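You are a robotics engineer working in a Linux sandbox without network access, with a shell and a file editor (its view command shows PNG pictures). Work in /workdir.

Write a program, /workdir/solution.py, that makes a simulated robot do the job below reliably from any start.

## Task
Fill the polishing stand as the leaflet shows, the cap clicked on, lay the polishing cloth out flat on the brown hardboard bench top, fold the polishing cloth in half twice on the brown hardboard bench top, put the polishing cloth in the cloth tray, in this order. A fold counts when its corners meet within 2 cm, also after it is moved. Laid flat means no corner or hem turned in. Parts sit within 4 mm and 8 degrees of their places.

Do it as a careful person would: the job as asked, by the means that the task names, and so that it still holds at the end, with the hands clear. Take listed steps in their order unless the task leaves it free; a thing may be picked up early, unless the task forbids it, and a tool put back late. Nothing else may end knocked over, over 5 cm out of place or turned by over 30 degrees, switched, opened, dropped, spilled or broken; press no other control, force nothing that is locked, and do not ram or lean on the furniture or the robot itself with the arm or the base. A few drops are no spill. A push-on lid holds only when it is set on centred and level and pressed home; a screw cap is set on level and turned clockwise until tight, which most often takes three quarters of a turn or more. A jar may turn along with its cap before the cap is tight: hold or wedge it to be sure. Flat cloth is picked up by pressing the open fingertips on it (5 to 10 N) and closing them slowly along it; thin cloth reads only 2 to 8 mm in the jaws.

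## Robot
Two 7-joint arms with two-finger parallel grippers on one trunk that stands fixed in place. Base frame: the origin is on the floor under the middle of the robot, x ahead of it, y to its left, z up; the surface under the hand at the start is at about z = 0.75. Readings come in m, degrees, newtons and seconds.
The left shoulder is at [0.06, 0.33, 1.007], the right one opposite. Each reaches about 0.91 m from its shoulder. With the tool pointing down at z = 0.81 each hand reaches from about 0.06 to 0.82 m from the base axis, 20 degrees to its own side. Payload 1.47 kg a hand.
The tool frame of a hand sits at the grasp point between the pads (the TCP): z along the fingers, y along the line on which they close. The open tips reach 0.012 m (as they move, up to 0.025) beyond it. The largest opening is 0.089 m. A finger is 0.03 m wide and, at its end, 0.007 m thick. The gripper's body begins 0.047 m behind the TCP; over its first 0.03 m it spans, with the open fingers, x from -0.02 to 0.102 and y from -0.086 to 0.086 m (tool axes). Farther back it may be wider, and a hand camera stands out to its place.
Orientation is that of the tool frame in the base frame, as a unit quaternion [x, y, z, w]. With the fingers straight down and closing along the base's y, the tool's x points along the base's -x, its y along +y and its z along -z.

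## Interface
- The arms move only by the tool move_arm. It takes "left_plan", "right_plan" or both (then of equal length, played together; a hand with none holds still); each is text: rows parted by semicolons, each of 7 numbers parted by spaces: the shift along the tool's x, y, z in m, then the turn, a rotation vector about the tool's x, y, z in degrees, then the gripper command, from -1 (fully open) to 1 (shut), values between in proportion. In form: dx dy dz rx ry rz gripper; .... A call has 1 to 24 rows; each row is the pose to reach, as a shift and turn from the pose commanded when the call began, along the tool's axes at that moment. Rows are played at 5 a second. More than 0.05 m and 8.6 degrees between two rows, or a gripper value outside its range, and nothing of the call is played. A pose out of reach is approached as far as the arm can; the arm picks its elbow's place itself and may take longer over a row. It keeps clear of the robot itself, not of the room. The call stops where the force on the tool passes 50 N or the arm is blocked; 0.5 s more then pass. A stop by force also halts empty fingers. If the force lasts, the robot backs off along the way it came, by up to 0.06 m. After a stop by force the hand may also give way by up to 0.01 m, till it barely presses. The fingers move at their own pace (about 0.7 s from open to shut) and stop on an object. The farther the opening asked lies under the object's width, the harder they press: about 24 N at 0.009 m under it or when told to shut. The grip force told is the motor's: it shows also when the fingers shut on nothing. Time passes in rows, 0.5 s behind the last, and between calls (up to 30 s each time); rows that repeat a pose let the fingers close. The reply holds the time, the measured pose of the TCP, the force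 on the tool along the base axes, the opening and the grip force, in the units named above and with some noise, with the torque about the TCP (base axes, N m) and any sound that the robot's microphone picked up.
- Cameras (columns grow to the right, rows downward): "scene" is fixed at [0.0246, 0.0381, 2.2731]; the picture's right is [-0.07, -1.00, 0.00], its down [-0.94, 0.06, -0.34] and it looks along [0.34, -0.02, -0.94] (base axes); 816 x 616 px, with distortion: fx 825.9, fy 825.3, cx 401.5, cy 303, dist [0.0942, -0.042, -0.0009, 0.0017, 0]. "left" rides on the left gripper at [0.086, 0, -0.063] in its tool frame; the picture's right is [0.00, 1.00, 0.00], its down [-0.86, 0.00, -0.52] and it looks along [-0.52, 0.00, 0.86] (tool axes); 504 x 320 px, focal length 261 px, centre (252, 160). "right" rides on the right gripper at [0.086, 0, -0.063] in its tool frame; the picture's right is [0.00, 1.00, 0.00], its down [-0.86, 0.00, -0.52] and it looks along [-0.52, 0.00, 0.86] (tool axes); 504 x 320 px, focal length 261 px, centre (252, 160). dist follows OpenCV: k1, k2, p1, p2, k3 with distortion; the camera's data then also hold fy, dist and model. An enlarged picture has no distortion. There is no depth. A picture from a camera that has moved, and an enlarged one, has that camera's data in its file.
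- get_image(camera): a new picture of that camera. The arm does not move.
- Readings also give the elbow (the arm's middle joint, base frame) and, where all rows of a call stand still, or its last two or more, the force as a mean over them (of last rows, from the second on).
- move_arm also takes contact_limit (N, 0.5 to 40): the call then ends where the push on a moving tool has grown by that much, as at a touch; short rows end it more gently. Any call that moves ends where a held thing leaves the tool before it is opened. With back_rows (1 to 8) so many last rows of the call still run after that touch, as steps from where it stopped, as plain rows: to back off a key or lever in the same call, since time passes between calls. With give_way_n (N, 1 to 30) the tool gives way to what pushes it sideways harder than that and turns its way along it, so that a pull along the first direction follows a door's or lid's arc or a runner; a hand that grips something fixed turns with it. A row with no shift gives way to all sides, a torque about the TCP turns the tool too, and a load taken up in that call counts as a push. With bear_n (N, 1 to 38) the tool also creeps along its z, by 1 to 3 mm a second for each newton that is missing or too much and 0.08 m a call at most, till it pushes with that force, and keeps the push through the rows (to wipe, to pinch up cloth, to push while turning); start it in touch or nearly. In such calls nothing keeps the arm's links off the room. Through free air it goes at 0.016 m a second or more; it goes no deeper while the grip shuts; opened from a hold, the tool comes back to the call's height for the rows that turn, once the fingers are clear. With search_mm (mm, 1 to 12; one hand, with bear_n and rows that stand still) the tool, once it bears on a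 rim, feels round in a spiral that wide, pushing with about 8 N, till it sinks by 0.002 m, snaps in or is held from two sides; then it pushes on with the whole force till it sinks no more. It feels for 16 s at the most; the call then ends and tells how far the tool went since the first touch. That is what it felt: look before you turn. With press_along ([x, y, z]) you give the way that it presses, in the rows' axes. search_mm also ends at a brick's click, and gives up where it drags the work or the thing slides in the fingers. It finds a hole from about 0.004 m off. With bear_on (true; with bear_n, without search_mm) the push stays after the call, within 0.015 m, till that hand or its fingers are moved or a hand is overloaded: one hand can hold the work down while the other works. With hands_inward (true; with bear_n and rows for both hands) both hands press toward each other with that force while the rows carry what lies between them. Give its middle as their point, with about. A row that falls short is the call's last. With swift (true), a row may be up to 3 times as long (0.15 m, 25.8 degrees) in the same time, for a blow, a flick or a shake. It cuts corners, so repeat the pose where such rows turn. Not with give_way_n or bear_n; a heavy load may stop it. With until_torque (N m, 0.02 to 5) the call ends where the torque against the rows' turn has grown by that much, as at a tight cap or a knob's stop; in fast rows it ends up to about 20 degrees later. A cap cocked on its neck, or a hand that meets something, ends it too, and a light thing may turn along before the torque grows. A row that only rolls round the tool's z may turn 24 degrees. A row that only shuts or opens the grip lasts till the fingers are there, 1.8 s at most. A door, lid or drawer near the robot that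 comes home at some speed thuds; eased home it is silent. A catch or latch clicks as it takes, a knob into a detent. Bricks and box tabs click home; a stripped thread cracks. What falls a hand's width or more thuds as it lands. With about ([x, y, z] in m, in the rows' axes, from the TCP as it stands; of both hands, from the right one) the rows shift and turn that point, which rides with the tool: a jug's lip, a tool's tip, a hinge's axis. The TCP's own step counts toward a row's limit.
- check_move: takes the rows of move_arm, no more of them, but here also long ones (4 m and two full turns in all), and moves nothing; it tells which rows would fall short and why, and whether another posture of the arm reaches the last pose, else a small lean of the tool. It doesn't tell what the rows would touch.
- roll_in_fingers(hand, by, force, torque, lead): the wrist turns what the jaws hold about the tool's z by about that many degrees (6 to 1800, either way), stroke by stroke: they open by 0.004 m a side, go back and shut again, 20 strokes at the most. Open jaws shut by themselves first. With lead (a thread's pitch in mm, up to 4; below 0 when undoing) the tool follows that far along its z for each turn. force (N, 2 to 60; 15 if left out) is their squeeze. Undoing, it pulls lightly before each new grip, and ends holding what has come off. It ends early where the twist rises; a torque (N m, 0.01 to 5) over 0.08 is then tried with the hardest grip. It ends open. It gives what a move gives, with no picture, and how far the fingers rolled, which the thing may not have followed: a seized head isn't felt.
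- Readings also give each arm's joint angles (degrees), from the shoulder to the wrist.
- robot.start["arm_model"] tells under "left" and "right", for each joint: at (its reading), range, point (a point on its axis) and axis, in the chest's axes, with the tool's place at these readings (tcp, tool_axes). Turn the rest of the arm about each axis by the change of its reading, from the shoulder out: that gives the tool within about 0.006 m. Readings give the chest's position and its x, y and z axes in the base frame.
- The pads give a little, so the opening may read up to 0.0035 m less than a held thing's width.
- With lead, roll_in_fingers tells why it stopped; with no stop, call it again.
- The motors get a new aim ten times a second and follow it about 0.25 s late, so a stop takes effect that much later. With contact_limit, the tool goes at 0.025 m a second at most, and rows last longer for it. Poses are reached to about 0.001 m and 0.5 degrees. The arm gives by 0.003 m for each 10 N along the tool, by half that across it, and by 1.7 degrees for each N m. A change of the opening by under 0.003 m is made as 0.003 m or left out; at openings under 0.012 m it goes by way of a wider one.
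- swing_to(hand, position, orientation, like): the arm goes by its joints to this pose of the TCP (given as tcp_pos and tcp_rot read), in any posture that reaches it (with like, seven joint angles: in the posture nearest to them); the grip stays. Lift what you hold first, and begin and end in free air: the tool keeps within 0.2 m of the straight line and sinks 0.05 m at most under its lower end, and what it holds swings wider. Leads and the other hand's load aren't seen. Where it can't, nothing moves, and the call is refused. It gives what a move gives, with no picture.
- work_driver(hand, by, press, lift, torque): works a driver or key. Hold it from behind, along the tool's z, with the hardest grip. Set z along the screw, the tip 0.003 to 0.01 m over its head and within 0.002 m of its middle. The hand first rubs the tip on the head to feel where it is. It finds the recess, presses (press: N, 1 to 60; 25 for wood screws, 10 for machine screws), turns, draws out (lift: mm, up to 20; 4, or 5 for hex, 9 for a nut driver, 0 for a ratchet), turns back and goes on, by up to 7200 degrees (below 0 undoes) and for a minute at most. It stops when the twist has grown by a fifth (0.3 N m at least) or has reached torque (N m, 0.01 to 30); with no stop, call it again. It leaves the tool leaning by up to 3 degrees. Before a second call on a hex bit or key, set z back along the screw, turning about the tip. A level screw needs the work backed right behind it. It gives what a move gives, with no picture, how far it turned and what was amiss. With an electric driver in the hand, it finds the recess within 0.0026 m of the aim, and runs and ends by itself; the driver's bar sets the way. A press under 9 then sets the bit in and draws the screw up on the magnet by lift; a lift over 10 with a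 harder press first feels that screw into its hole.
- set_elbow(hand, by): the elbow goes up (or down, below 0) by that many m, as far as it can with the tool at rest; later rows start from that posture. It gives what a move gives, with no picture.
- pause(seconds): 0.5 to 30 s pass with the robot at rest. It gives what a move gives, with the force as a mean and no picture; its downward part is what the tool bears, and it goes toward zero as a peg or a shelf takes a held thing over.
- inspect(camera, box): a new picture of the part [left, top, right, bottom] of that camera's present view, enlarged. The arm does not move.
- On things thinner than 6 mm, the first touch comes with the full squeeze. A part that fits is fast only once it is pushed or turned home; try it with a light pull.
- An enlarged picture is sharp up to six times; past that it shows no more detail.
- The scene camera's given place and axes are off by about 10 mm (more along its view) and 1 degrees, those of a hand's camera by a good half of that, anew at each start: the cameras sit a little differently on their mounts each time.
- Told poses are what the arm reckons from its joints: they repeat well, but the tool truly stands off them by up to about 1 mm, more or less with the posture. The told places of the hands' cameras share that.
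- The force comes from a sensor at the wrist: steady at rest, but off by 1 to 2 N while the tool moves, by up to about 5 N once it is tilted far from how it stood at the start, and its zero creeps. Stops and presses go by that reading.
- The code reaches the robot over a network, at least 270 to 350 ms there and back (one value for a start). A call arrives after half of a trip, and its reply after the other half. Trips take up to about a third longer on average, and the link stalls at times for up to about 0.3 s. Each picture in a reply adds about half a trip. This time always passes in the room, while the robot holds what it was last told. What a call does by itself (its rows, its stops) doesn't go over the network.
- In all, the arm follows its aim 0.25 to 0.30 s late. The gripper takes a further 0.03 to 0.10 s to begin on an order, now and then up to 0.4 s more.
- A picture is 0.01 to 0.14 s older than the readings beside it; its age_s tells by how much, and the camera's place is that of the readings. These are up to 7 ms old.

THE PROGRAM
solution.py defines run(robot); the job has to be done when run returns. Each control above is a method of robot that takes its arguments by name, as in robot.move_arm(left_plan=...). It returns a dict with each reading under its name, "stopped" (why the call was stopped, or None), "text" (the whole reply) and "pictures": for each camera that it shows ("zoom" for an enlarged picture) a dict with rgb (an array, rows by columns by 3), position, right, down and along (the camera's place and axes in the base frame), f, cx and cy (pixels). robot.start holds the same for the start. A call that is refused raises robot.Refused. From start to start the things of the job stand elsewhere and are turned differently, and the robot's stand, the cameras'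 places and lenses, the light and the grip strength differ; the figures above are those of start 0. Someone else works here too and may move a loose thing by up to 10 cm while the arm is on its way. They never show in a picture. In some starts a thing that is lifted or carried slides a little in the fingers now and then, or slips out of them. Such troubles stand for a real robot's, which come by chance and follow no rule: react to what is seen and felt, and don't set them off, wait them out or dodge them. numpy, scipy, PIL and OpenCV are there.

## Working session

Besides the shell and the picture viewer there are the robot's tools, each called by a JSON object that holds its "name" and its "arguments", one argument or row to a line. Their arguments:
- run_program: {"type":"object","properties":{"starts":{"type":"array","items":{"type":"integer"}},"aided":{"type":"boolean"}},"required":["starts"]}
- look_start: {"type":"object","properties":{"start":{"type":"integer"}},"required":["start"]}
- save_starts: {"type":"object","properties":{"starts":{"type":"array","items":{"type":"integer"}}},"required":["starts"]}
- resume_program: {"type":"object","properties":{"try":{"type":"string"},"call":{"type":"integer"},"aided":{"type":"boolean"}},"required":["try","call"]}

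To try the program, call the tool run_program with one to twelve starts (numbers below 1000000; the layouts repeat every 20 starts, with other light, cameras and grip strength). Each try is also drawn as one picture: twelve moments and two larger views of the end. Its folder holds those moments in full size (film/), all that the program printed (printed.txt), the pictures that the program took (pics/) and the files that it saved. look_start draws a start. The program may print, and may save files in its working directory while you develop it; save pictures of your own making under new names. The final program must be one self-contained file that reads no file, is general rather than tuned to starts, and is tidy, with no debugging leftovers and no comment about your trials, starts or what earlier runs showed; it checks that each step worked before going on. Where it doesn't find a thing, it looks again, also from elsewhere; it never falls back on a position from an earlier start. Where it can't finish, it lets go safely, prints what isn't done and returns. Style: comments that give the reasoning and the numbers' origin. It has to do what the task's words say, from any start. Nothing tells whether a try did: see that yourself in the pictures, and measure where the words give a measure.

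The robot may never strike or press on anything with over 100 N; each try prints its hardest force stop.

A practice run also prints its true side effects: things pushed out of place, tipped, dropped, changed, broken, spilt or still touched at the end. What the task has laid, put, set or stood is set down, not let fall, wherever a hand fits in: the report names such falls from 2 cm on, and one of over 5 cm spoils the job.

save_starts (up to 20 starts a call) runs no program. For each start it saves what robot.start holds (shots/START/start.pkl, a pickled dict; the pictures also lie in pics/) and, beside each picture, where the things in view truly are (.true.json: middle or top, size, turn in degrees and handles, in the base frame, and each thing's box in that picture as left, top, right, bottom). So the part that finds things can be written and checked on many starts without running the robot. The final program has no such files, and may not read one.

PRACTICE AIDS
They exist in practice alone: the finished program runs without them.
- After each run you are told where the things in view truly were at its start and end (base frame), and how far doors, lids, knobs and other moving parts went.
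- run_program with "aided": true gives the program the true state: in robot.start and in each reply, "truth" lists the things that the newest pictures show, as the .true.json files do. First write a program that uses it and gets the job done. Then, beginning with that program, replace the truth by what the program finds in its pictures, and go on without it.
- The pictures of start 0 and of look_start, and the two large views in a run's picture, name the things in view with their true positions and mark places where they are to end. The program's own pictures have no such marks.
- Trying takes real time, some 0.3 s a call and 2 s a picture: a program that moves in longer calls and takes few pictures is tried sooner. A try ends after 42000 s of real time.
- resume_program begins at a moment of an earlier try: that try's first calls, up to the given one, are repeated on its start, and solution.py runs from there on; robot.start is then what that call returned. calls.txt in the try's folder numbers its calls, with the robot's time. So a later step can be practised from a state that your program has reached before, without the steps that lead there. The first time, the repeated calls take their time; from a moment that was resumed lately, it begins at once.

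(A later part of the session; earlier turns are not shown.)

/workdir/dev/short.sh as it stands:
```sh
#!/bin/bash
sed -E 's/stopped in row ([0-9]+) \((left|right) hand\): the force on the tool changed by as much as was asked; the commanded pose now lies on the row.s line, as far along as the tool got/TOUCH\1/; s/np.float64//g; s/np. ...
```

{"name": "run_program", "arguments": {
  "starts": [0,1,2,4,5,6,7,8,9,10,11,12],
  "aided": true
}}

```text
start 0: the program ran to its end; ended at 55 s after 23 calls; force stops 0; side effects: none; picture: runs/010_start0/film.png
truly, at the start (base frame, m): compound bar middle [0.443, 0.532, 0.78], turned 78.0 degrees; compound bar middle [0.61, 0.577, 0.78], turned 37.0 degrees; compound bar middle [0.295, 0.249, 0.78], turned -43.0 degrees; compound bar middle [0.41, 0.584, 0.78], turned -8.0 degrees; felt wheel middle [0.456, 0.146, 0.76], turned 99.0 degrees; felt wheel middle [0.425, 0.282, 0.76], turned 175.0 degrees; felt wheel middle [0.496, 0.576, 0.76], turned 18.0 degrees; felt wheel middle [0.351, 0.187, 0.76], turned -30.0 degrees; alloy polish middle [0.394, 0.403, 0.795], turned 81.0 degrees; polish cap middle [0.323, 0.332, 0.758], turned -37.0 degrees; polishing cloth middle [0.49, 0.036, 0.77], its own corners [[0.58, 0.094, 0.751], [0.581, -0.023, 0.751], [0.522, -0.059, 0.751], [0.341, 0.056, 0.751]], 32% lying open; brown hardboard bench top top [0.65, 0.01, 0.75], turned -90.0 degrees; polish tray top [0.58, -0.373, 0.754], turned -126.0 degrees; polishing stand middle [0.585, 0.345, 0.769], turned -90.0 degrees; cloth tray middle [0.58, -0.373, 0.765], turned -126.0 degrees
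truly, at the end (base frame, m):

start 1: the program ran to its end; ended at 206 s after 92 calls; force stops 0; side effects: none; picture: runs/010_start1/film.png
truly, at the start (base frame, m): compound bar middle [0.376, 0.166, 0.78], turned -146.0 degrees; compound bar middle [0.352, 0.261, 0.78], turned -15.0 degrees; compound bar middle [0.415, 0.364, 0.78], turned 7.0 degrees; compound bar middle [0.334, 0.339, 0.78], turned -82.0 degrees; felt wheel middle [0.334, 0.4, 0.76], turned 29.0 degrees; felt wheel middle [0.576, 0.568, 0.76], turned -122.0 degrees; felt wheel middle [0.481, 0.323, 0.76], turned -30.0 degrees; felt wheel middle [0.473, 0.439, 0.76], turned 69.0 degrees; alloy polish middle [0.477, 0.153, 0.795], turned 115.0 degrees; polish cap middle [0.325, 0.131, 0.758], turned 166.0 degrees; polishing cloth middle [0.536, 0.006, 0.769], its own corners [[0.611, 0.093, 0.751], [0.608, -0.05, 0.751], [0.563, -0.114, 0.751], [0.379, 0.035, 0.751]], 36% lying open; brown hardboard bench top top [0.65, 0.01, 0.75], turned -90.0 degrees; polish tray top [0.428, -0.293, 0.754], turned -99.0 degrees; polishing stand middle [0.585, 0.345, 0.769], turned -90.0 degrees; cloth tray middle [0.428, -0.293, 0.765], turned -99.0 degrees; leaflet middle [0.845, 0.301, 0.883], turned -96.0 degrees
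truly, at the end (base frame, m): compound bar middle [0.369, 0.611, 0.78], turned -146.0 degrees; compound bar middle [0.352, 0.261, 0.78], turned -15.0 degrees; compound bar middle [0.415, 0.364, 0.78], turned 7.0 degrees; compound bar middle [0.334, 0.339, 0.78], turned -82.0 degrees; felt wheel middle [0.334, 0.4, 0.76], turned 29.0 degrees; felt wheel middle [0.576, 0.568, 0.76], turned -122.0 degrees; felt wheel middle [0.481, 0.323, 0.76], turned -30.0 degrees; felt wheel middle [0.473, 0.439, 0.76], turned 69.0 degrees; alloy polish middle [0.318, 0.61, 0.795], turned 115.0 degrees; polish cap middle [0.421, 0.585, 0.758], turned -150.0 degrees; polishing cloth middle [0.478, 0.156, 0.754], its own corners [[0.291, 0.24, 0.758], [0.581, 0.273, 0.759], [0.675, 0.088, 0.751], [0.428, 0.033, 0.751]], 81% lying open; brown hardboard bench top top [0.65, 0.01, 0.75], turned -90.0 degrees; polish tray top [0.428, -0.293, 0.754], turned -99.0 degrees; cloth tray middle [0.428, -0.293, 0.765], turned -99.0 degrees; polishing stand middle [0.595, 0.389, 0.769], turned -92.0 degrees

start 2: the program ran to its end; ended at 290 s after 141 calls; force stops 0; side effects: polish bar0 on the floor; picture: runs/010_start2/film.png
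truly, at the start (base frame, m): compound bar middle [0.384, 0.306, 0.78], turned 156.0 degrees; compound bar middle [0.293, 0.133, 0.78], turned -13.0 degrees; compound bar middle [0.417, 0.435, 0.78], turned -173.0 degrees; compound bar middle [0.439, 0.339, 0.78], turned 47.0 degrees; felt wheel middle [0.284, 0.351, 0.76], turned 2.0 degrees; felt wheel middle [0.262, 0.441, 0.76], turned 70.0 degrees; felt wheel middle [0.357, 0.238, 0.76], turned 174.0 degrees; felt wheel middle [0.421, 0.231, 0.76], turned 72.0 degrees; alloy polish middle [0.274, 0.597, 0.795], turned 76.0 degrees; polish cap middle [0.362, 0.391, 0.758], turned -22.0 degrees; polishing cloth middle [0.411, 0.026, 0.769], its own corners [[0.511, 0.065, 0.751], [0.498, -0.041, 0.751], [0.397, -0.094, 0.751], [0.267, 0.09, 0.751]], 34% lying open; brown hardboard bench top top [0.6, 0.06, 0.75], turned -90.0 degrees; polish tray top [0.493, -0.309, 0.754], turned -114.0 degrees; cloth tray middle [0.493, -0.309, 0.765], turned -114.0 degrees; polishing stand middle [0.535, 0.395, 0.769], turned -90.0 degrees; leaflet middle [0.741, 0.331, 0.883], turned -96.0 degrees
truly, at the end (base frame, m): compound bar middle [0.363, 0.651, 0.762], turned -102.0 degrees; compound bar middle [0.417, 0.435, 0.78], turned -173.0 degrees; compound bar middle [0.439, 0.339, 0.78], turned 47.0 degrees; felt wheel middle [0.284, 0.351, 0.76], turned 2.0 degrees; felt wheel middle [0.262, 0.441, 0.76], turned 70.0 degrees; felt wheel middle [0.37, 0.659, 0.785], turned 175.0 degrees; felt wheel middle [0.418, 0.66, 0.76], turned 72.0 degrees; alloy polish middle [0.274, 0.597, 0.795], turned 76.0 degrees; polish cap middle [0.362, 0.391, 0.758], turned -22.0 degrees; polishing cloth middle [0.419, 0.119, 0.765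], its own corners [[0.499, 0.152, 0.751], [0.431, 0.088, 0.751], [0.445, 0.173, 0.751], [0.438, 0.261, 0.751]], 31% lying open; brown hardboard bench top top [0.6, 0.06, 0.75], turned -90.0 degrees; polish tray top [0.493, -0.309, 0.754], turned -114.0 degrees; polishing stand middle [0.535, 0.395, 0.769], turned -90.0 degrees; cloth tray middle [0.493, -0.309, 0.765], turned -114.0 degrees; leaflet middle [0.741, 0.331, 0.883], turned -96.0 degrees

start 4: the program ran to its end; ended at 246 s after 107 calls; force stops 1, the hardest at 79 N; side effects: polish bar1 on the floor; polish cloth on the floor; picture: runs/010_start4/film.png
truly, at the start (base frame, m): compound bar middle [0.535, 0.431, 0.78], turned 11.0 degrees; compound bar middle [0.511, 0.178, 0.78], turned 107.0 degrees; compound bar middle [0.482, 0.462, 0.78], turned 161.0 degrees; compound bar middle [0.547, 0.593, 0.78], turned 132.0 degrees; felt wheel middle [0.382, 0.402, 0.76], turned -179.0 degrees; felt wheel middle [0.622, 0.232, 0.76], turned 112.0 degrees; felt wheel middle [0.452, 0.255, 0.76], turned -80.0 degrees; felt wheel middle [0.378, 0.173, 0.76], turned 38.0 degrees; alloy polish middle [0.353, 0.624, 0.795], turned -27.0 degrees; polish cap middle [0.43, 0.508, 0.758], turned 141.0 degrees; polishing cloth middle [0.555, 0.031, 0.765], its own corners [[0.668, 0.053, 0.751], [0.664, -0.047, 0.751], [0.544, -0.092, 0.756], [0.413, 0.08, 0.751]], 38% lying open; brown hardboard bench top top [0.7, 0.06, 0.75], turned -90.0 degrees; polish tray top [0.619, -0.285, 0.754], turned -111.0 degrees; cloth tray middle [0.619, -0.285, 0.765], turned -111.0 degrees
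truly, at the end (base frame, m): compound bar middle [0.535, 0.431, 0.78], turned 11.0 degrees; compound bar middle [0.482, 0.462, 0.78], turned 161.0 degrees; compound bar middle [0.547, 0.593, 0.78], turned 132.0 degrees; felt wheel middle [0.382, 0.402, 0.76], turned -179.0 degrees; felt wheel middle [0.421, 0.658, 0.76], turned 112.0 degrees; felt wheel middle [0.473, 0.66, 0.76], turned -80.0 degrees; felt wheel middle [0.517, 0.66, 0.76], turned 37.0 degrees; alloy polish middle [0.353, 0.624, 0.795], turned -27.0 degrees; polish cap middle [0.43, 0.508, 0.758], turned 141.0 degrees; polishing cloth middle [0.332, 0.197, 0.023], its own corners [[0.362, 0.379, 0.013], [0.354, 0.078, 0.034], [0.303, 0.019, 0.013], [0.341, 0.274, 0.013]], 28% lying open; brown hardboard bench top top [0.7, 0.06, 0.75], turned -90.0 degrees; polish tray top [0.619, -0.285, 0.754], turned -111.0 degrees; polishing stand middle [0.635, 0.395, 0.769], turned -90.0 degrees; cloth tray middle [0.619, -0.285, 0.765], turned -111.0 degrees

start 5: the program ran to its end; ended at 200 s after 80 calls; force stops 0; side effects: none; picture: runs/010_start5/film.png
truly, at the start (base frame, m): compound bar middle [0.476, 0.136, 0.78], turned -154.0 degrees; compound bar middle [0.464, 0.548, 0.78], turned 51.0 degrees; compound bar middle [0.582, 0.198, 0.78], turned 176.0 degrees; compound bar middle [0.34, 0.375, 0.78], turned 147.0 degrees; felt wheel middle [0.39, 0.219, 0.76], turned 108.0 degrees; felt wheel middle [0.314, 0.454, 0.76], turned 84.0 degrees; felt wheel middle [0.457, 0.311, 0.76], turned 75.0 degrees; felt wheel middle [0.385, 0.154, 0.76], turned -176.0 degrees; alloy polish middle [0.416, 0.419, 0.795], turned 104.0 degrees; polish cap middle [0.488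, 0.396, 0.758], turned 169.0 degrees; polishing cloth middle [0.559, -0.01, 0.77], its own corners [[0.633, 0.065, 0.751], [0.632, -0.064, 0.751], [0.575, -0.136, 0.769], [0.405, 0.049, 0.751]], 38% lying open; polish tray top [0.486, -0.284, 0.754], turned -73.0 degrees; polishing stand middle [0.585, 0.345, 0.769], turned -90.0 degrees; cloth tray middle [0.486, -0.284, 0.765], turned -73.0 degrees
truly, at the end (base frame, m): compound bar middle [0.449, 0.105, 0.762], turned -137.0 degrees; compound bar middle [0.464, 0.548, 0.78], turned 51.0 degrees; compound bar middle [0.372, 0.609, 0.78], turned 176.0 degrees; compound bar middle [0.34, 0.375, 0.78], turned 147.0 degrees; felt wheel middle [0.419, 0.609, 0.76], turned 109.0 degrees; felt wheel middle [0.314, 0.454, 0.76], turned 84.0 degrees; felt wheel middle [0.457, 0.311, 0.76], turned 75.0 degrees; felt wheel middle [0.472, 0.61, 0.76], turned -177.0 degrees; alloy polish middle [0.416, 0.419, 0.795], turned 104.0 degrees; polish cap middle [0.488, 0.396, 0.758], turned 169.0 degrees; polishing cloth middle [0.479, 0.145, 0.762], its own corners [[0.545, 0.144, 0.751], [0.605, 0.043, 0.752], [0.463, 0.135, 0.751], [0.337, 0.183, 0.77]], 39% lying open; brown hardboard bench top top [0.65, 0.01, 0.75], turned -90.0 degrees; polish tray top [0.488, -0.26, 0.754], turned -70.0 degrees; cloth tray middle [0.488, -0.26, 0.765], turned -70.0 degrees; polishing stand middle [0.585, 0.345, 0.769], turned -90.0 degrees; leaflet middle [0.806, 0.186, 0.883], turned -94.0 degrees

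start 6: the program ran to its end; ended at 347 s after 162 calls; force stops 0; side effects: none; picture: runs/010_start6/film.png
truly, at the start (base frame, m): compound bar middle [0.348, 0.623, 0.78], turned -122.0 degrees; compound bar middle [0.427, 0.589, 0.78], turned 112.0 degrees; compound bar middle [0.408, 0.483, 0.78], turned 10.0 degrees; compound bar middle [0.413, 0.437, 0.78], turned 6.0 degrees; felt wheel middle [0.525, 0.611, 0.76], turned -13.0 degrees; felt wheel middle [0.499, 0.686, 0.76], turned 5.0 degrees; felt wheel middle [0.485, 0.492, 0.76], turned -177.0 degrees; felt wheel middle [0.451, 0.374, 0.76], turned -154.0 degrees; alloy polish middle [0.36, 0.356, 0.795], turned 46.0 degrees; polish cap middle [0.656, 0.755, 0.758], turned 175.0 degrees; polishing cloth middle [0.516, 0.191, 0.768], its own corners [[0.612, 0.216, 0.756], [0.615, 0.12, 0.751], [0.533, 0.084, 0.751], [0.367, 0.232, 0.751]], 34% lying open; brown hardboard bench top top [0.7, 0.21, 0.75], turned -90.0 degrees; polish tray top [0.621, -0.076, 0.754], turned -86.0 degrees; cloth tray middle [0.621, -0.076, 0.765], turned -86.0 degrees; polishing stand middle [0.635, 0.545, 0.769], turned -90.0 degrees
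truly, at the end (base frame, m): compound bar middle [0.348, 0.623, 0.78], turned -122.0 degrees; compound bar middle [0.427, 0.589, 0.78], turned 112.0 degrees; compound bar middle [0.41, 0.486, 0.78], turned 4.0 degrees; compound bar middle [0.414, 0.426, 0.78], turned 6.0 degrees; felt wheel middle [0.525, 0.611, 0.76], turned -13.0 degrees; felt wheel middle [0.499, 0.686, 0.76], turned 5.0 degrees; felt wheel middle [0.485, 0.492, 0.76], turned -177.0 degrees; felt wheel middle [0.471, 0.809, 0.76], turned -168.0 degrees; alloy polish middle [0.371, 0.81, 0.795], turned 46.0 degrees; polish cap middle [0.656, 0.755, 0.758], turned 175.0 degrees; polishing cloth middle [0.534, 0.255, 0.756], its own corners [[0.544, 0.336, 0.751], [0.587, 0.339, 0.768], [0.585, 0.346, 0.764], [0.572, 0.337, 0.751]], 27% lying open; brown hardboard bench top top [0.7, 0.21, 0.75], turned -90.0 degrees; polish tray top [0.621, -0.076, 0.754], turned -86.0 degrees; cloth tray middle [0.621, -0.076, 0.765], turned -86.0 degrees; polishing stand middle [0.635, 0.545, 0.769], turned -90.0 degrees; leaflet middle [0.859, 0.389, 0.883], turned -101.0 degrees

start 7: the program ran to its end; ended at 350 s after 173 calls; force stops 0; side effects: none; picture: runs/010_start7/film.png
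truly, at the start (base frame, m): compound bar middle [0.485, 0.385, 0.78], turned -56.0 degrees; compound bar middle [0.446, 0.717, 0.78], turned -19.0 degrees; compound bar middle [0.314, 0.28, 0.78], turned 150.0 degrees; compound bar middle [0.436, 0.546, 0.78], turned -9.0 degrees; felt wheel middle [0.314, 0.473, 0.76], turned 2.0 degrees; felt wheel middle [0.307, 0.703, 0.76], turned -1.0 degrees; felt wheel middle [0.537, 0.319, 0.76], turned -156.0 degrees; alloy polish middle [0.368, 0.538, 0.795], turned -138.0 degrees; polish cap middle [0.404, 0.625, 0.758], turned 141.0 degrees; polishing cloth middle [0.467, 0.185, 0.768], its own corners [[0.57, 0.223, 0.757], [0.56, 0.111, 0.751], [0.467, 0.08, 0.751], [0.322, 0.223, 0.751]], 32% lying open; brown hardboard bench top top [0.6, 0.21, 0.75], turned -90.0 degrees; polish tray top [0.414, -0.181, 0.754], turned -70.0 degrees; polishing stand middle [0.535, 0.545, 0.769], turned -90.0 degrees; leaflet middle [0.735, 0.508, 0.883], turned -89.0 degrees; cloth tray middle [0.414, -0.181, 0.765], turned -70.0 degrees
truly, at the end (base frame, m): compound bar middle [0.27, 0.809, 0.78], turned -57.0 degrees; compound bar middle [0.446, 0.717, 0.78], turned -19.0 degrees; compound bar middle [0.371, 0.814, 0.762], turned -166.0 degrees; compound bar middle [0.436, 0.546, 0.78], turned -9.0 degrees; felt wheel middle [0.314, 0.473, 0.76], turned 2.0 degrees; felt wheel middle [0.284, 0.585, 0.76], turned -15.0 degrees; felt wheel middle [0.307, 0.703, 0.76], turned -1.0 degrees; felt wheel middle [0.373, 0.787, 0.767], turned -164.0 degrees; alloy polish middle [0.368, 0.538, 0.795], turned -138.0 degrees; polish cap middle [0.404, 0.625, 0.758], turned 141.0 degrees; polishing cloth middle [0.406, 0.26,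 0.76], its own corners [[0.483, 0.269, 0.753], [0.38, 0.365, 0.751], [0.439, 0.363, 0.751], [0.461, 0.338, 0.751]], 28% lying open; brown hardboard bench top top [0.6, 0.21, 0.75], turned -90.0 degrees; polish tray top [0.414, -0.181, 0.754], turned -70.0 degrees; polishing stand middle [0.535, 0.545, 0.769], turned -90.0 degrees; cloth tray middle [0.414, -0.181, 0.765], turned -70.0 degrees; leaflet middle [0.735, 0.508, 0.883], turned -89.0 degrees

start 8: the program ran to its end; ended at 72 s after 29 calls; force stops 0; side effects: none; picture: runs/010_start8/film.png
truly, at the start (base frame, m): compound bar middle [0.407, 0.577, 0.78], turned -81.0 degrees; compound bar middle [0.487, 0.552, 0.78], turned 59.0 degrees; compound bar middle [0.435, 0.62, 0.78], turned 92.0 degrees; compound bar middle [0.397, 0.401, 0.78], turned -20.0 degrees; felt wheel middle [0.393, 0.299, 0.76], turned -91.0 degrees; felt wheel middle [0.611, 0.309, 0.76], turned 108.0 degrees; felt wheel middle [0.53, 0.635, 0.76], turned -146.0 degrees; felt wheel middle [0.496, 0.415, 0.76], turned 5.0 degrees; alloy polish middle [0.521, 0.774, 0.795], turned 166.0 degrees; polish cap middle [0.497, 0.486, 0.758], turned -84.0 degrees; polishing cloth middle [0.531, 0.24, 0.773], its own corners [[0.626, 0.276, 0.751], [0.586, 0.175, 0.751], [0.517, 0.133, 0.751], [0.406, 0.276, 0.751]], 29% lying open; brown hardboard bench top top [0.7, 0.21, 0.75], turned -90.0 degrees; polish tray top [0.46, -0.071, 0.754], turned -92.0 degrees; cloth tray middle [0.46, -0.071, 0.765], turned -92.0 degrees; polishing stand middle [0.635, 0.545, 0.769], turned -90.0 degrees
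truly, at the end (base frame, m): compound bar middle [0.407, 0.577, 0.78], turned -81.0 degrees; compound bar middle [0.435, 0.62, 0.78], turned 92.0 degrees; compound bar middle [0.372, 0.811, 0.78], turned -20.0 degrees; felt wheel middle [0.421, 0.808, 0.76], turned -91.0 degrees; felt wheel middle [0.461, 0.84, 0.76], turned 102.0 degrees; felt wheel middle [0.483, 0.492, 0.76], turned 173.0 degrees; alloy polish middle [0.521, 0.774, 0.795], turned 166.0 degrees; polish cap middle [0.486, 0.524, 0.758], turned -89.0 degrees; polishing cloth middle [0.5, 0.65, 0.767], its own corners [[0.511, 0.84, 0.77], [0.599, 0.581, 0.759], [0.54, 0.466, 0.758], [0.423, 0.663, 0.751]], 41% lying open; brown hardboard bench top top [0.7, 0.21, 0.75], turned -90.0 degrees; polish tray top [0.46, -0.071, 0.754], turned -92.0 degrees; cloth tray middle [0.46, -0.071, 0.765], turned -92.0 degrees; polishing stand middle [0.635, 0.545, 0.769], turned -90.0 degrees

start 9: the program ran to its end; ended at 264 s after 109 calls; force stops 0; side effects: polish cap on the floor; picture: runs/010_start9/film.png
truly, at the start (base frame, m): compound bar middle [0.46, 0.356, 0.78], turned -104.0 degrees; compound bar middle [0.46, 0.477, 0.78], turned -99.0 degrees; compound bar middle [0.506, 0.641, 0.78], turned -2.0 degrees; compound bar middle [0.496, 0.572, 0.78], turned -88.0 degrees; felt wheel middle [0.31, 0.32, 0.76], turned 52.0 degrees; felt wheel middle [0.36, 0.219, 0.76], turned 109.0 degrees; felt wheel middle [0.413, 0.553, 0.76], turned 13.0 degrees; felt wheel middle [0.418, 0.653, 0.76], turned 35.0 degrees; alloy polish middle [0.36, 0.406, 0.795], turned -174.0 degrees; polish cap middle [0.621, 0.308, 0.758], turned -57.0 degrees; polishing cloth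 middle [0.459, 0.151, 0.768], its own corners [[0.523, 0.228, 0.751], [0.534, 0.099, 0.751], [0.503, 0.04, 0.756], [0.3, 0.167, 0.751]], 38% lying open; brown hardboard bench top top [0.65, 0.16, 0.75], turned -90.0 degrees; polish tray top [0.474, -0.081, 0.754], turned -88.0 degrees; polishing stand middle [0.585, 0.495, 0.769], turned -90.0 degrees; cloth tray middle [0.474, -0.081, 0.765], turned -88.0 degrees; leaflet middle [0.824, 0.452, 0.883], turned -100.0 degrees
truly, at the end (base frame, m): compound bar middle [0.432, 0.318, 0.762], turned -128.0 degrees; compound bar middle [0.46, 0.477, 0.78], turned -99.0 degrees; compound bar middle [0.506, 0.641, 0.78], turned -2.0 degrees; compound bar middle [0.496, 0.572, 0.78], turned -88.0 degrees; felt wheel middle [0.413, 0.553, 0.76], turned 13.0 degrees; felt wheel middle [0.418, 0.653, 0.76], turned 35.0 degrees; alloy polish middle [0.32, 0.759, 0.795], turned -174.0 degrees; polishing cloth middle [0.381, 0.104, 0.753], its own corners [[0.466, 0.291, 0.751], [0.565, 0.039, 0.751], [0.296, 0.056, 0.751], [0.276, 0.158, 0.688]], 66% lying open; brown hardboard bench top top [0.65, 0.16, 0.75], turned -90.0 degrees; polish tray top [0.441, -0.098, 0.754], turned -83.0 degrees; cloth tray middle [0.441, -0.098, 0.765], turned -83.0 degrees; polishing stand middle [0.585, 0.495, 0.769], turned -90.0 degrees

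start 10: the program ran to its end; ended at 138 s after 62 calls; force stops 0; side effects: polish bottle on the floor; picture: runs/010_start10/film.png
truly, at the start (base frame, m): compound bar middle [0.548, 0.547, 0.78], turned -116.0 degrees; compound bar middle [0.422, 0.277, 0.78], turned -166.0 degrees; compound bar middle [0.479, 0.435, 0.78], turned 55.0 degrees; compound bar middle [0.529, 0.224, 0.78], turned -168.0 degrees; felt wheel middle [0.456, 0.081, 0.76], turned 175.0 degrees; felt wheel middle [0.431, 0.192, 0.76], turned -12.0 degrees; felt wheel middle [0.398, 0.38, 0.76], turned 90.0 degrees; felt wheel middle [0.486, 0.367, 0.76], turned -25.0 degrees; alloy polish middle [0.533, 0.119, 0.795], turned 154.0 degrees; polish cap middle [0.496, 0.583, 0.758], turned -37.0 degrees; polishing cloth middle [0.53, -0.023, 0.768], its own corners [[0.604, 0.062, 0.751], [0.607, -0.072, 0.751], [0.571, -0.126, 0.751], [0.371, -0.007, 0.751]], 36% lying open; brown hardboard bench top top [0.7, 0.01, 0.75], turned -90.0 degrees; polish tray top [0.639, -0.374, 0.754], turned -101.0 degrees; polishing stand middle [0.635, 0.345, 0.769], turned -90.0 degrees; cloth tray middle [0.639, -0.374, 0.765], turned -101.0 degrees
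truly, at the end (base frame, m): compound bar middle [0.548, 0.547, 0.78], turned -116.0 degrees; compound bar middle [0.422, 0.277, 0.78], turned -166.0 degrees; compound bar middle [0.479, 0.435, 0.78], turned 55.0 degrees; compound bar middle [0.421, 0.611, 0.78], turned -167.0 degrees; felt wheel middle [0.473, 0.621, 0.76], turned 175.0 degrees; felt wheel middle [0.52, 0.61, 0.76], turned -12.0 degrees; felt wheel middle [0.398, 0.38, 0.76], turned 90.0 degrees; felt wheel middle [0.486, 0.367, 0.76], turned -25.0 degrees; alloy polish middle [0.198, 0.737, 0.019], turned -39.0 degrees; polish cap middle [0.496, 0.583, 0.758], turned -37.0 degrees; polishing cloth middle [0.554, 0.16, 0.763], its own corners [[0.612, 0.159, 0.78], [0.555, 0.087, 0.751], [0.635, 0.326, 0.759], [0.376, 0.196, 0.768]], 56% lying open; brown hardboard bench top top [0.7, 0.01, 0.75], turned -90.0 degrees; polish tray top [0.639, -0.374, 0.754], turned -101.0 degrees; polishing stand middle [0.635, 0.345, 0.769], turned -90.0 degrees; cloth tray middle [0.639, -0.374, 0.765], turned -101.0 degrees

start 11: the program ran to its end; ended at 390 s after 177 calls; force stops 0; side effects: none; picture: runs/010_start11/film.png
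truly, at the start (base frame, m): compound bar middle [0.473, 0.491, 0.78], turned -85.0 degrees; compound bar middle [0.423, 0.314, 0.78], turned -127.0 degrees; compound bar middle [0.491, 0.552, 0.78], turned 77.0 degrees; compound bar middle [0.547, 0.11, 0.78], turned 89.0 degrees; felt wheel middle [0.472, 0.388, 0.76], turned 21.0 degrees; felt wheel middle [0.398, 0.23, 0.76], turned 30.0 degrees; felt wheel middle [0.501, 0.322, 0.76], turned 135.0 degrees; felt wheel middle [0.42, 0.446, 0.76], turned 78.0 degrees; alloy polish middle [0.496, 0.256, 0.795], turned -126.0 degrees; polish cap middle [0.558, 0.498, 0.758], turned -88.0 degrees; polishing cloth middle [0.62, -0.005, 0.769], its own corners [[0.706, 0.045, 0.751], [0.702, -0.069, 0.751], [0.629, -0.136, 0.757], [0.482, -0.007, 0.751]], 30% lying open; polish tray top [0.563, -0.327, 0.754], turned -82.0 degrees; cloth tray middle [0.563, -0.327, 0.765], turned -82.0 degrees; polishing stand middle [0.635, 0.345, 0.769], turned -90.0 degrees
truly, at the end (base frame, m): compound bar middle [0.473, 0.491, 0.78], turned -85.0 degrees; compound bar middle [0.423, 0.314, 0.78], turned -127.0 degrees; compound bar middle [0.491, 0.552, 0.78], turned 77.0 degrees; compound bar middle [0.418, 0.611, 0.78], turned 90.0 degrees; felt wheel middle [0.472, 0.388, 0.76], turned 21.0 degrees; felt wheel middle [0.467, 0.609, 0.76], turned 31.0 degrees; felt wheel middle [0.501, 0.322, 0.76], turned 135.0 degrees; felt wheel middle [0.42, 0.446, 0.76], turned 78.0 degrees; alloy polish middle [0.368, 0.612, 0.795], turned -126.0 degrees; polish cap middle [0.558, 0.498, 0.758], turned -88.0 degrees; polishing cloth middle [0.526, 0.074, 0.763], its own corners [[0.623, 0.09, 0.751], [0.437, 0.167, 0.751],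 [0.525, 0.086, 0.751], [0.574, 0.127, 0.751]], 32% lying open; brown hardboard bench top top [0.7, 0.01, 0.75], turned -90.0 degrees; polish tray top [0.563, -0.327, 0.754], turned -82.0 degrees; cloth tray middle [0.563, -0.327, 0.765], turned -82.0 degrees; polishing stand middle [0.635, 0.345, 0.769], turned -90.0 degrees

start 12: the program ran to its end; ended at 170 s after 75 calls; force stops 0; side effects: none; picture: runs/010_start12/film.png
truly, at the start (base frame, m): compound bar middle [0.347, 0.571, 0.78], turned -26.0 degrees; compound bar middle [0.557, 0.21, 0.78], turned 146.0 degrees; compound bar middle [0.43, 0.653, 0.78], turned 96.0 degrees; compound bar middle [0.45, 0.315, 0.78], turned -106.0 degrees; felt wheel middle [0.394, 0.27, 0.76], turned -135.0 degrees; felt wheel middle [0.292, 0.574, 0.76], turned -66.0 degrees; felt wheel middle [0.539, 0.631, 0.76], turned 145.0 degrees; felt wheel middle [0.337, 0.423, 0.76], turned -63.0 degrees; alloy polish middle [0.452, 0.498, 0.795], turned -24.0 degrees; polish cap middle [0.324, 0.229, 0.758], turned 74.0 degrees; polishing cloth middle [0.477, 0.126, 0.769], its own corners [[0.566, 0.188, 0.763], [0.559, 0.083, 0.751], [0.518, 0.031, 0.751], [0.308, 0.136, 0.753]], 32% lying open; brown hardboard bench top top [0.65, 0.11, 0.75], turned -90.0 degrees; polish tray top [0.52, -0.229, 0.754], turned -94.0 degrees; polishing stand middle [0.585, 0.445, 0.769], turned -90.0 degrees; cloth tray middle [0.52, -0.229, 0.765], turned -94.0 degrees
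truly, at the end (base frame, m): compound bar middle [0.347, 0.571, 0.78], turned -26.0 degrees; compound bar middle [0.321, 0.707, 0.78], turned 145.0 degrees; compound bar middle [0.43, 0.653, 0.78], turned 96.0 degrees; compound bar middle [0.367, 0.707, 0.78], turned -104.0 degrees; felt wheel middle [0.415, 0.705, 0.76], turned -135.0 degrees; felt wheel middle [0.292, 0.574, 0.76], turned -66.0 degrees; felt wheel middle [0.539, 0.631, 0.76], turned 145.0 degrees; felt wheel middle [0.337, 0.423, 0.76], turned -63.0 degrees; alloy polish middle [0.452, 0.498, 0.795], turned -24.0 degrees; polish cap middle [0.44, 0.725, 0.762], turned 136.0 degrees; polishing cloth middle [0.381, 0.166, 0.758], its own corners [[0.285, 0.252, 0.751], [0.479, 0.267, 0.751], [0.562, 0.1, 0.753], [0.301, 0.003, 0.751]], 58% lying open; brown hardboard bench top top [0.65, 0.11, 0.75], turned -90.0 degrees; polish tray top [0.52, -0.229, 0.754], turned -94.0 degrees; cloth tray middle [0.52, -0.229, 0.765], turned -94.0 degrees; polishing stand middle [0.585, 0.445, 0.769], turned -90.0 degrees
```

```bash
cd /workdir; for s in 0 1 2 4 5 6; do echo ==== $s; sed -E 's/the commanded pose.*//; s/stopped in //' runs/010_start$s/log.txt | grep -v "laid w" | cut -c1-170; done
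```

```text
==== 0
   HEARD call 8 thud ['heard: thud']
   HEARD call 13 thud ['heard: thud']
cleared 3 50.4
VARIANT 0 edge sweep
Traceback (most recent call last):
  File "solution.py", line 1583, in run
    o=c.look('heap')
  File "solution.py", line 1441, in look
    C=np.array(c[0]['own_corners']); s.C=C; D=lambda i,j:np.linalg.norm(C[i]-C[j]); s.open=c[0]['lies_open']
               ~^^^
IndexError: list index out of range

end 54.1 1.235482806
==== 1
   HEARD call 14 thud ['heard: thud']
   HEARD call 20 thud ['heard: thud']
cleared 3 51.5
VARIANT 1 on sweep
LOOK heap t=56 n=24 open 0.36 top 67 area 0.36 sides 143 78 237 239 diag 212 244 flaws 2.3 1.8 3.0 1.2
  pair cost 6.2 line -76 flip 0 ends [90, 90] miss [29, 30]
  pinch l h 7.2 F 7 w 8.5 lean 1 r h 1.9 F 6 w 2.5 lean 1
  taut at 230 pull 1.9 w 0.0025 0.002
LOOK spread0 t=100 n=43 open 0.81 top 37 area 0.88 sides 255 236 254 259 diag 401 301 flaws 2.9 0.8 1.3 3.0
  pair cost 9.4 line 12 flip 1 ends [-90, -90] miss [25, 32]
  pinch l h 1.8 F 7 w 0.0 lean 0 r h 1.8 F 8 w 2.0 lean 0
LOOK spread1 t=124 n=54 open 0.82 top 36 area 0.89 sides 254 233 249 262 diag 400 299 flaws 2.6 1.1 1.1 2.7
  pair cost 10.8 line 12 flip 1 ends [-90, -90] miss [26, 33]
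  pinch l h 1.9 F 7 w 0.0 lean 1 r h 1.7 F 7 w 2.0 lean 1
LOOK spread2 t=147 n=65 open 0.83 top 36 area 0.89 sides 255 234 248 262 diag 400 297 flaws 2.8 1.2 1.2 2.6
  pair cost 10.3 line 13 flip 1 ends [-90, -90] miss [26, 33]
  pinch l h 1.8 F 7 w 0.0 lean 1 r h 1.6 F 7 w 0.8 lean 0
LOOK spread3 t=172 n=76 open 0.82 top 37 area 0.89 sides 254 231 251 262 diag 402 294 flaws 2.9 1.0 1.4 2.7
  pull [[43.0, 62.0], [-43.0, -46.0]] [-4.4 -5.7  3.5] [2.9 4.8 5.8]
LOOK pull0 t=188 n=84 open 0.84 top 35 area 0.89 sides 294 222 250 253 diag 407 308 flaws 2.5 2.3 0.9 2.6 2.0
  pull [[14.0, 63.0], [-36.0, -55.0]] [-3.2 -6.6  3.8] [2.  3.3 5.6]
LOOK pull1 t=205 n=92 open 0.81 top 33 area 0.89 sides 292 208 253 248 diag 413 285 flaws 2.2 2.7 0.9 3.0 1.2
end 204.7 4.939522406
==== 2
   HEARD call 9 thud, thud ['heard: thud, thud']
   HEARD call 16 thud ['heard: thud']
   HEARD call 21 thud ['heard: thud']
cleared 4 65.6
VARIANT 2 diag sweep
LOOK heap t=69 n=29 open 0.34 top 68 area 0.34 sides 107 114 225 245 diag 196 266 flaws 2.6 2.3 2.7 1.3 1.5 1.8 1.0
  pair cost 3.8 line 35 flip 0 ends [-135, -45] miss [26, 29]
  pinch l h 1.3 F 8 w 2.3 lean 0 r h 1.6 F 7 w 2.0 lean 0
  taut at 230 pull 1.7 w 0.0023 0.002
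LOOK spread0 t=113 n=48 open 0.96 top 20 area 1.05 sides 307 287 291 309 diag 421 423 flaws 2.1 1.5 0.4 1.3
  pull [[-1.0, -0.0], [-10.0, -8.0]] [-0.6  0.2  1.7] [-0.1  0.   0.5]
LOOK pull0 t=128 n=57 open 0.97 top 20 area 1.06 sides 308 296 295 309 diag 429 424 flaws 1.6 1.6 0.4 1.9
  pull [[1.0, 6.0], [6.0, 0.0]] [-0.1  0.3 -0.2] [-0.4 -0.1  0.1]
LOOK pull1 t=143 n=65 open 0.97 top 20 area 1.07 sides 308 296 296 310 diag 429 426 flaws 1.7 1.6 0.6 1.4
FOLD two False sweep
  pinch l h 1.1 F 7 w 2.3 lean 0 r h 1.5 F 8 w 2.3 lean 1
  taut at 281 pull 1.3 w 0.0023 0.0023
   hang [[13, 298, -139], [1, -11, -136], [-12, -18, -133], [0, 287, -136]]
LOOK fold1 t=180 n=83 open 0.51 top 18 area 0.56 sides 310 10 307 13 diag 318 299 flaws 1.5 2.3 0.8 0.2
  pinch r h 1.7 F 7 w 2.3 lean 0
   hang [[71, 8, -142], [60, -7, -141], [6, -84, -165], [61, 118, -165]]
LOOK fold2 t=220 n=102 open 0.32 top 46 area 0.33 sides 11 136 140 58 diag 147 54 flaws 0.8 2.8 1.8 1.3
CARRY 40
  scoop h -0.3 w 2.0 [-0.1  1.1  1.9]
   carried [[34, 38, -148], [49, 21, -139], [-73, 22, -168], [16, 133, -168]]
  w 2.0
LOOK carry0 t=255 n=122 open 0.25 top 65 area 0.25 sides 75 107 146 43 diag 119 118 flaws 2.7 2.9 1.6 1.4 0.9 2.5 1.9
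CARRY 25
  scoop h -0.1 w 6.5 [0.7 1.7 5.5]
   carried [[65, -1, -106], [14, -37, -95], [29, -9, -165], [31, 69, -165]]
  w 3.6
LOOK carry1 t=289 n=141 open 0.31 top 48 area 0.32 sides 93 86 88 125 diag 58 173 flaws 2.5 1.9 1.0
end 288.8 6.15227155
==== 4
   HEARD call 8 thud ['heard: thud']
   HEARD call 13 thud ['heard: thud']
   HEARD call 18 thud ['heard: thud']
   HEARD call 25 thud ['heard: thud']
cleared 4 68.1
VARIANT 3 edge press
LOOK heap t=72 n=28 open 0.38 top 52 area 0.38 sides 100 128 216 256 diag 191 281 flaws 2.6 2.9 3.0 2.0
  pair cost 8.5 line 38 flip 0 ends [90, -90] miss [22, 19]
  pinch l h 2.0 F 7 w 2.1 lean 1 r h 0.9 F 7 w 10.7 lean 0
   STOP call 35 row 3 (right hand): the held thing left the tool; 
  taut at 286 pull 0.3 w 0.0021 0.0
LOOK spread0 t=116 n=48 open 0.41 top 34 area 0.41 sides 121 131 161 232 diag 230 121 flaws 2.0 0.8 1.7 0.9 2.4
  pair cost 12.6 line 17 flip 0 ends [90, -90] miss [59, 23]
  pinch l h 2.1 F 6 w 2.3 lean 0 r h 0.7 F 8 w 2.1 lean 1
  taut at 273 pull 1.3 w 0.0023 0.0021
LOOK spread1 t=157 n=66 open 0.87 top 20 area 0.95 sides 314 312 275 174 diag 439 272 flaws 1.4 1.3 0.8 1.8 2.5
  pair cost 5.9 line 105 flip 0 ends [-90, -90] miss [15, 22]
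  pinch l h 1.5 F 7 w 0.0 lean 0 r h 1.1 F 6 w 0.0 lean 1
LOOK spread2 t=178 n=77 open 0.88 top 17 area 0.97 sides 317 312 281 174 diag 440 286 flaws 0.7 1.1 1.0 1.9
  pair cost 4.0 line -77 flip 1 ends [90, 90] miss [23, 17]
  pinch l h 1.2 F 7 w 0.0 lean 0 r h 0.8 F 8 w 0.0 lean 1
LOOK spread3 t=206 n=90 open 0.88 top 18 area 0.98 sides 312 303 283 185 diag 442 295 flaws 2.2 0.6 1.0 2.3 2.7
  pull [[-99.0, 42.0], [30.0, -20.0]] [1.7 0.  4.4] [-1.8  1.3  3.6]
LOOK pull0 t=226 n=98 open 0.85 top 11 area 0.89 sides 307 300 278 188 diag 434 301 flaws 1.8 1.5 0.8 2.2
   STOP call 103 row 16 (left hand): the force on the tool passed its limit at 79 N (the readings are from after the
  pull [[-98.0, 25.0], [32.0, -16.0]] [-0.2 -0.1  0.5] [0.1 0.  0.3]
LOOK pull1 t=245 n=107 open 0.28 top -699 area 0.00 sides 302 81 258 107 diag 365 198 flaws 2.1 2.1
end 244.9 6.718053058
==== 5
   STOP call 7 row 4 (left hand): the held thing left the tool; 
   HEARD call 18 thud ['heard: thud']
   HEARD call 24 thud ['heard: thud']
cleared 4 57.8
VARIANT 4 on press
LOOK heap t=63 n=28 open 0.38 top 72 area 0.40 sides 129 94 252 229 diag 210 254 flaws 2.6 2.3 1.4 2.1 2.9 1.9 1.2
  pair cost 3.9 line 42 flip 0 ends [90, -90] miss [29, 29]
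   SHORT clock: 71.1 | left_tcp_pos: [0.4282, 0.0312, 0.7911] | left_tcp_rot: [0.693, 0.721, 0.001, 0.0] | left_wrist_force: [0.3, -0.1, -0.1] | left_wrist_torque: [0.01,
  pinch l h 1.5 F 7 w 2.1 lean 0 r h 16.9 F 4 w 25.3 lean 0
  taut at 284 pull 0.0 w 0.0021 0.0
LOOK spread0 t=122 n=46 open 0.4 top 53 area 0.41 sides 119 200 125 223 diag 100 319 flaws 2.7 2.9 1.2 2.2 2.7 1.7
  pair cost 13.5 line -103 flip 1 ends [90, 90] miss [29, 72]
  pinch l h 1.6 F 7 w 7.1 lean 0 r h 5.3 F 7 w 0.0 lean 0
LOOK spread1 t=146 n=57 open 0.39 top 50 area 0.41 sides 121 179 131 212 diag 86 308 flaws 2.5 2.9 1.2 2.8 1.6 2.5
  pair cost 13.6 line 76 flip 0 ends [-90, -90] miss [69, 28]
  pinch l h 5.0 F 7 w 2.3 lean 0 r h 1.9 F 7 w 1.2 lean 1
LOOK spread2 t=169 n=68 open 0.39 top 43 area 0.42 sides 123 173 133 210 diag 82 301 flaws 2.1 3.0 1.0 1.7 3.0
  pair cost 13.3 line -107 flip 1 ends [90, 90] miss [29, 69]
  pinch l h 1.8 F 6 w 0.0 lean 0 r h 3.0 F 7 w 6.4 lean 0
LOOK spread3 t=198 n=80 open 0.39 top 43 area 0.41 sides 117 169 136 212 diag 82 303 flaws 2.2 2.9 1.3 1.5 2.8
end 198.2 4.305199706
==== 6
   SHORT clock: 25.7 | left_tcp_pos: [0.4185, 0.4398, 0.8231] | left_tcp_rot: [0.998, 0.054, 0.01, -0.014] | left_wrist_force: [-1.6, -1.9, 20.9] | left_wrist_torque: [0.
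   STOP call 12 row 3 (left hand): the held thing left the tool; 
   HEARD call 18 thud ['heard: thud']
cleared 3 42.4
VARIANT 5 diag press
LOOK heap t=47 n=22 open 0.34 top 56 area 0.32 sides 96 90 222 246 diag 154 272 flaws 2.8 1.1
  pair cost 9.1 line -90 flip 0 ends [45, 135] miss [29, 30]
  pinch l h 5.7 F 7 w 14.0 lean 0 r h 2.1 F 7 w 2.5 lean 1
  taut at 205 pull 1.9 w 0.0043 0.0025
LOOK spread0 t=90 n=40 open 0.67 top 34 area 0.72 sides 240 176 308 299 diag 376 329 flaws 1.1 0.7 3.0 2.1
  pair cost 3.8 line -64 flip 1 ends [135, 45] miss [29, 31]
  pinch l h 1.7 F 7 w 0.0 lean 0 r h 1.4 F 8 w 2.5 lean 1
LOOK spread1 t=114 n=52 open 0.72 top 37 area 0.76 sides 251 175 311 301 diag 381 336 flaws 1.3 1.1
  pair cost 5.1 line -64 flip 1 ends [135, 45] miss [28, 31]
  pinch l h 1.4 F 7 w 0.0 lean 0 r h 1.4 F 7 w 2.5 lean 0
LOOK spread2 t=135 n=63 open 0.73 top 35 area 0.75 sides 244 174 309 301 diag 369 340 flaws 1.1 0.7 1.6
  pair cost 4.1 line -64 flip 1 ends [135, 45] miss [31, 30]
  pinch l h 1.7 F 6 w 0.0 lean 0 r h 1.3 F 8 w 2.5 lean 1
LOOK spread3 t=156 n=74 open 0.74 top 35 area 0.76 sides 248 174 307 301 diag 370 341 flaws 2.0 0.9 1.4
  pull [[21.0, 81.0], [-4.0, -10.0]] [-0.7 -1.2  4.2] [0.2 1.4 3.4]
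LOOK pull0 t=173 n=82 open 0.87 top 20 area 0.90 sides 276 258 307 309 diag 379 427 flaws 0.9 0.6 1.2 2.6
  pull [[-29.0, 2.0], [20.0, -28.0]] [ 0.5  0.8 -0.4] [-0.6  1.8  4. ]
LOOK pull1 t=193 n=91 open 0.92 top 21 area 0.96 sides 269 298 313 303 diag 402 428 flaws 1.2 1.1 1.5 2.5
FOLD two True air
  pinch l h 1.9 F 8 w 2.9 lean 1 r h 1.7 F 8 w 7.2 lean 0
  taut at 285 pull 0.6 w 0.0029 0.0025
   hang [[-10, -8, -138], [279, 105, -137], [283, 100, -140], [-11, -13, -138]]
LOOK fold1 t=228 n=108 open 0.51 top 20 area 0.54 sides 313 7 318 6 diag 315 316 flaws 1.0 1.2 1.5 1.3
  pinch l h 3.8 F 5 w 6.5 lean 8 r h 3.6 F 7 w 5.0 lean 8
  taut at 120 pull 4.6 w 0.0065 0.0047
   hang [[-65, 120, -134], [-46, 121, -133], [-48, 121, -141], [-60, 114, -140]]
LOOK fold2 t=266 n=125 open 0.27 top 21 area 0.28 sides 21 4 6 14 diag 20 7 flaws 1.4 1.1 1.5 1.4
CARRY 25
  scoop h 0.1 w 5.8 [ 0.5  0.7 -0.4]
   carried [[-59, 68, -131], [-22, 75, -133], [-32, 80, -137], [-53, 65, -136]]
  w 5.0
LOOK carry0 t=305 n=144 open 0.26 top 26 area 0.28 sides 78 9 11 72 diag 78 19 flaws 1.2 1.0 2.6 1.1
CARRY 0
  pinch r h 2.4 F 6 w 6.1 lean 0
   carried [[-69, 64, -120], [-36, 69, -130], [-46, 70, -135], [-62, 63, -132]]
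  w 5.0
LOOK carry1 t=346 n=162 open 0.27 top 25 area 0.28 sides 46 8 20 28 diag 44 23 flaws 1.2 0.8 1.3 1.2
end 345.5 11.888079293
```

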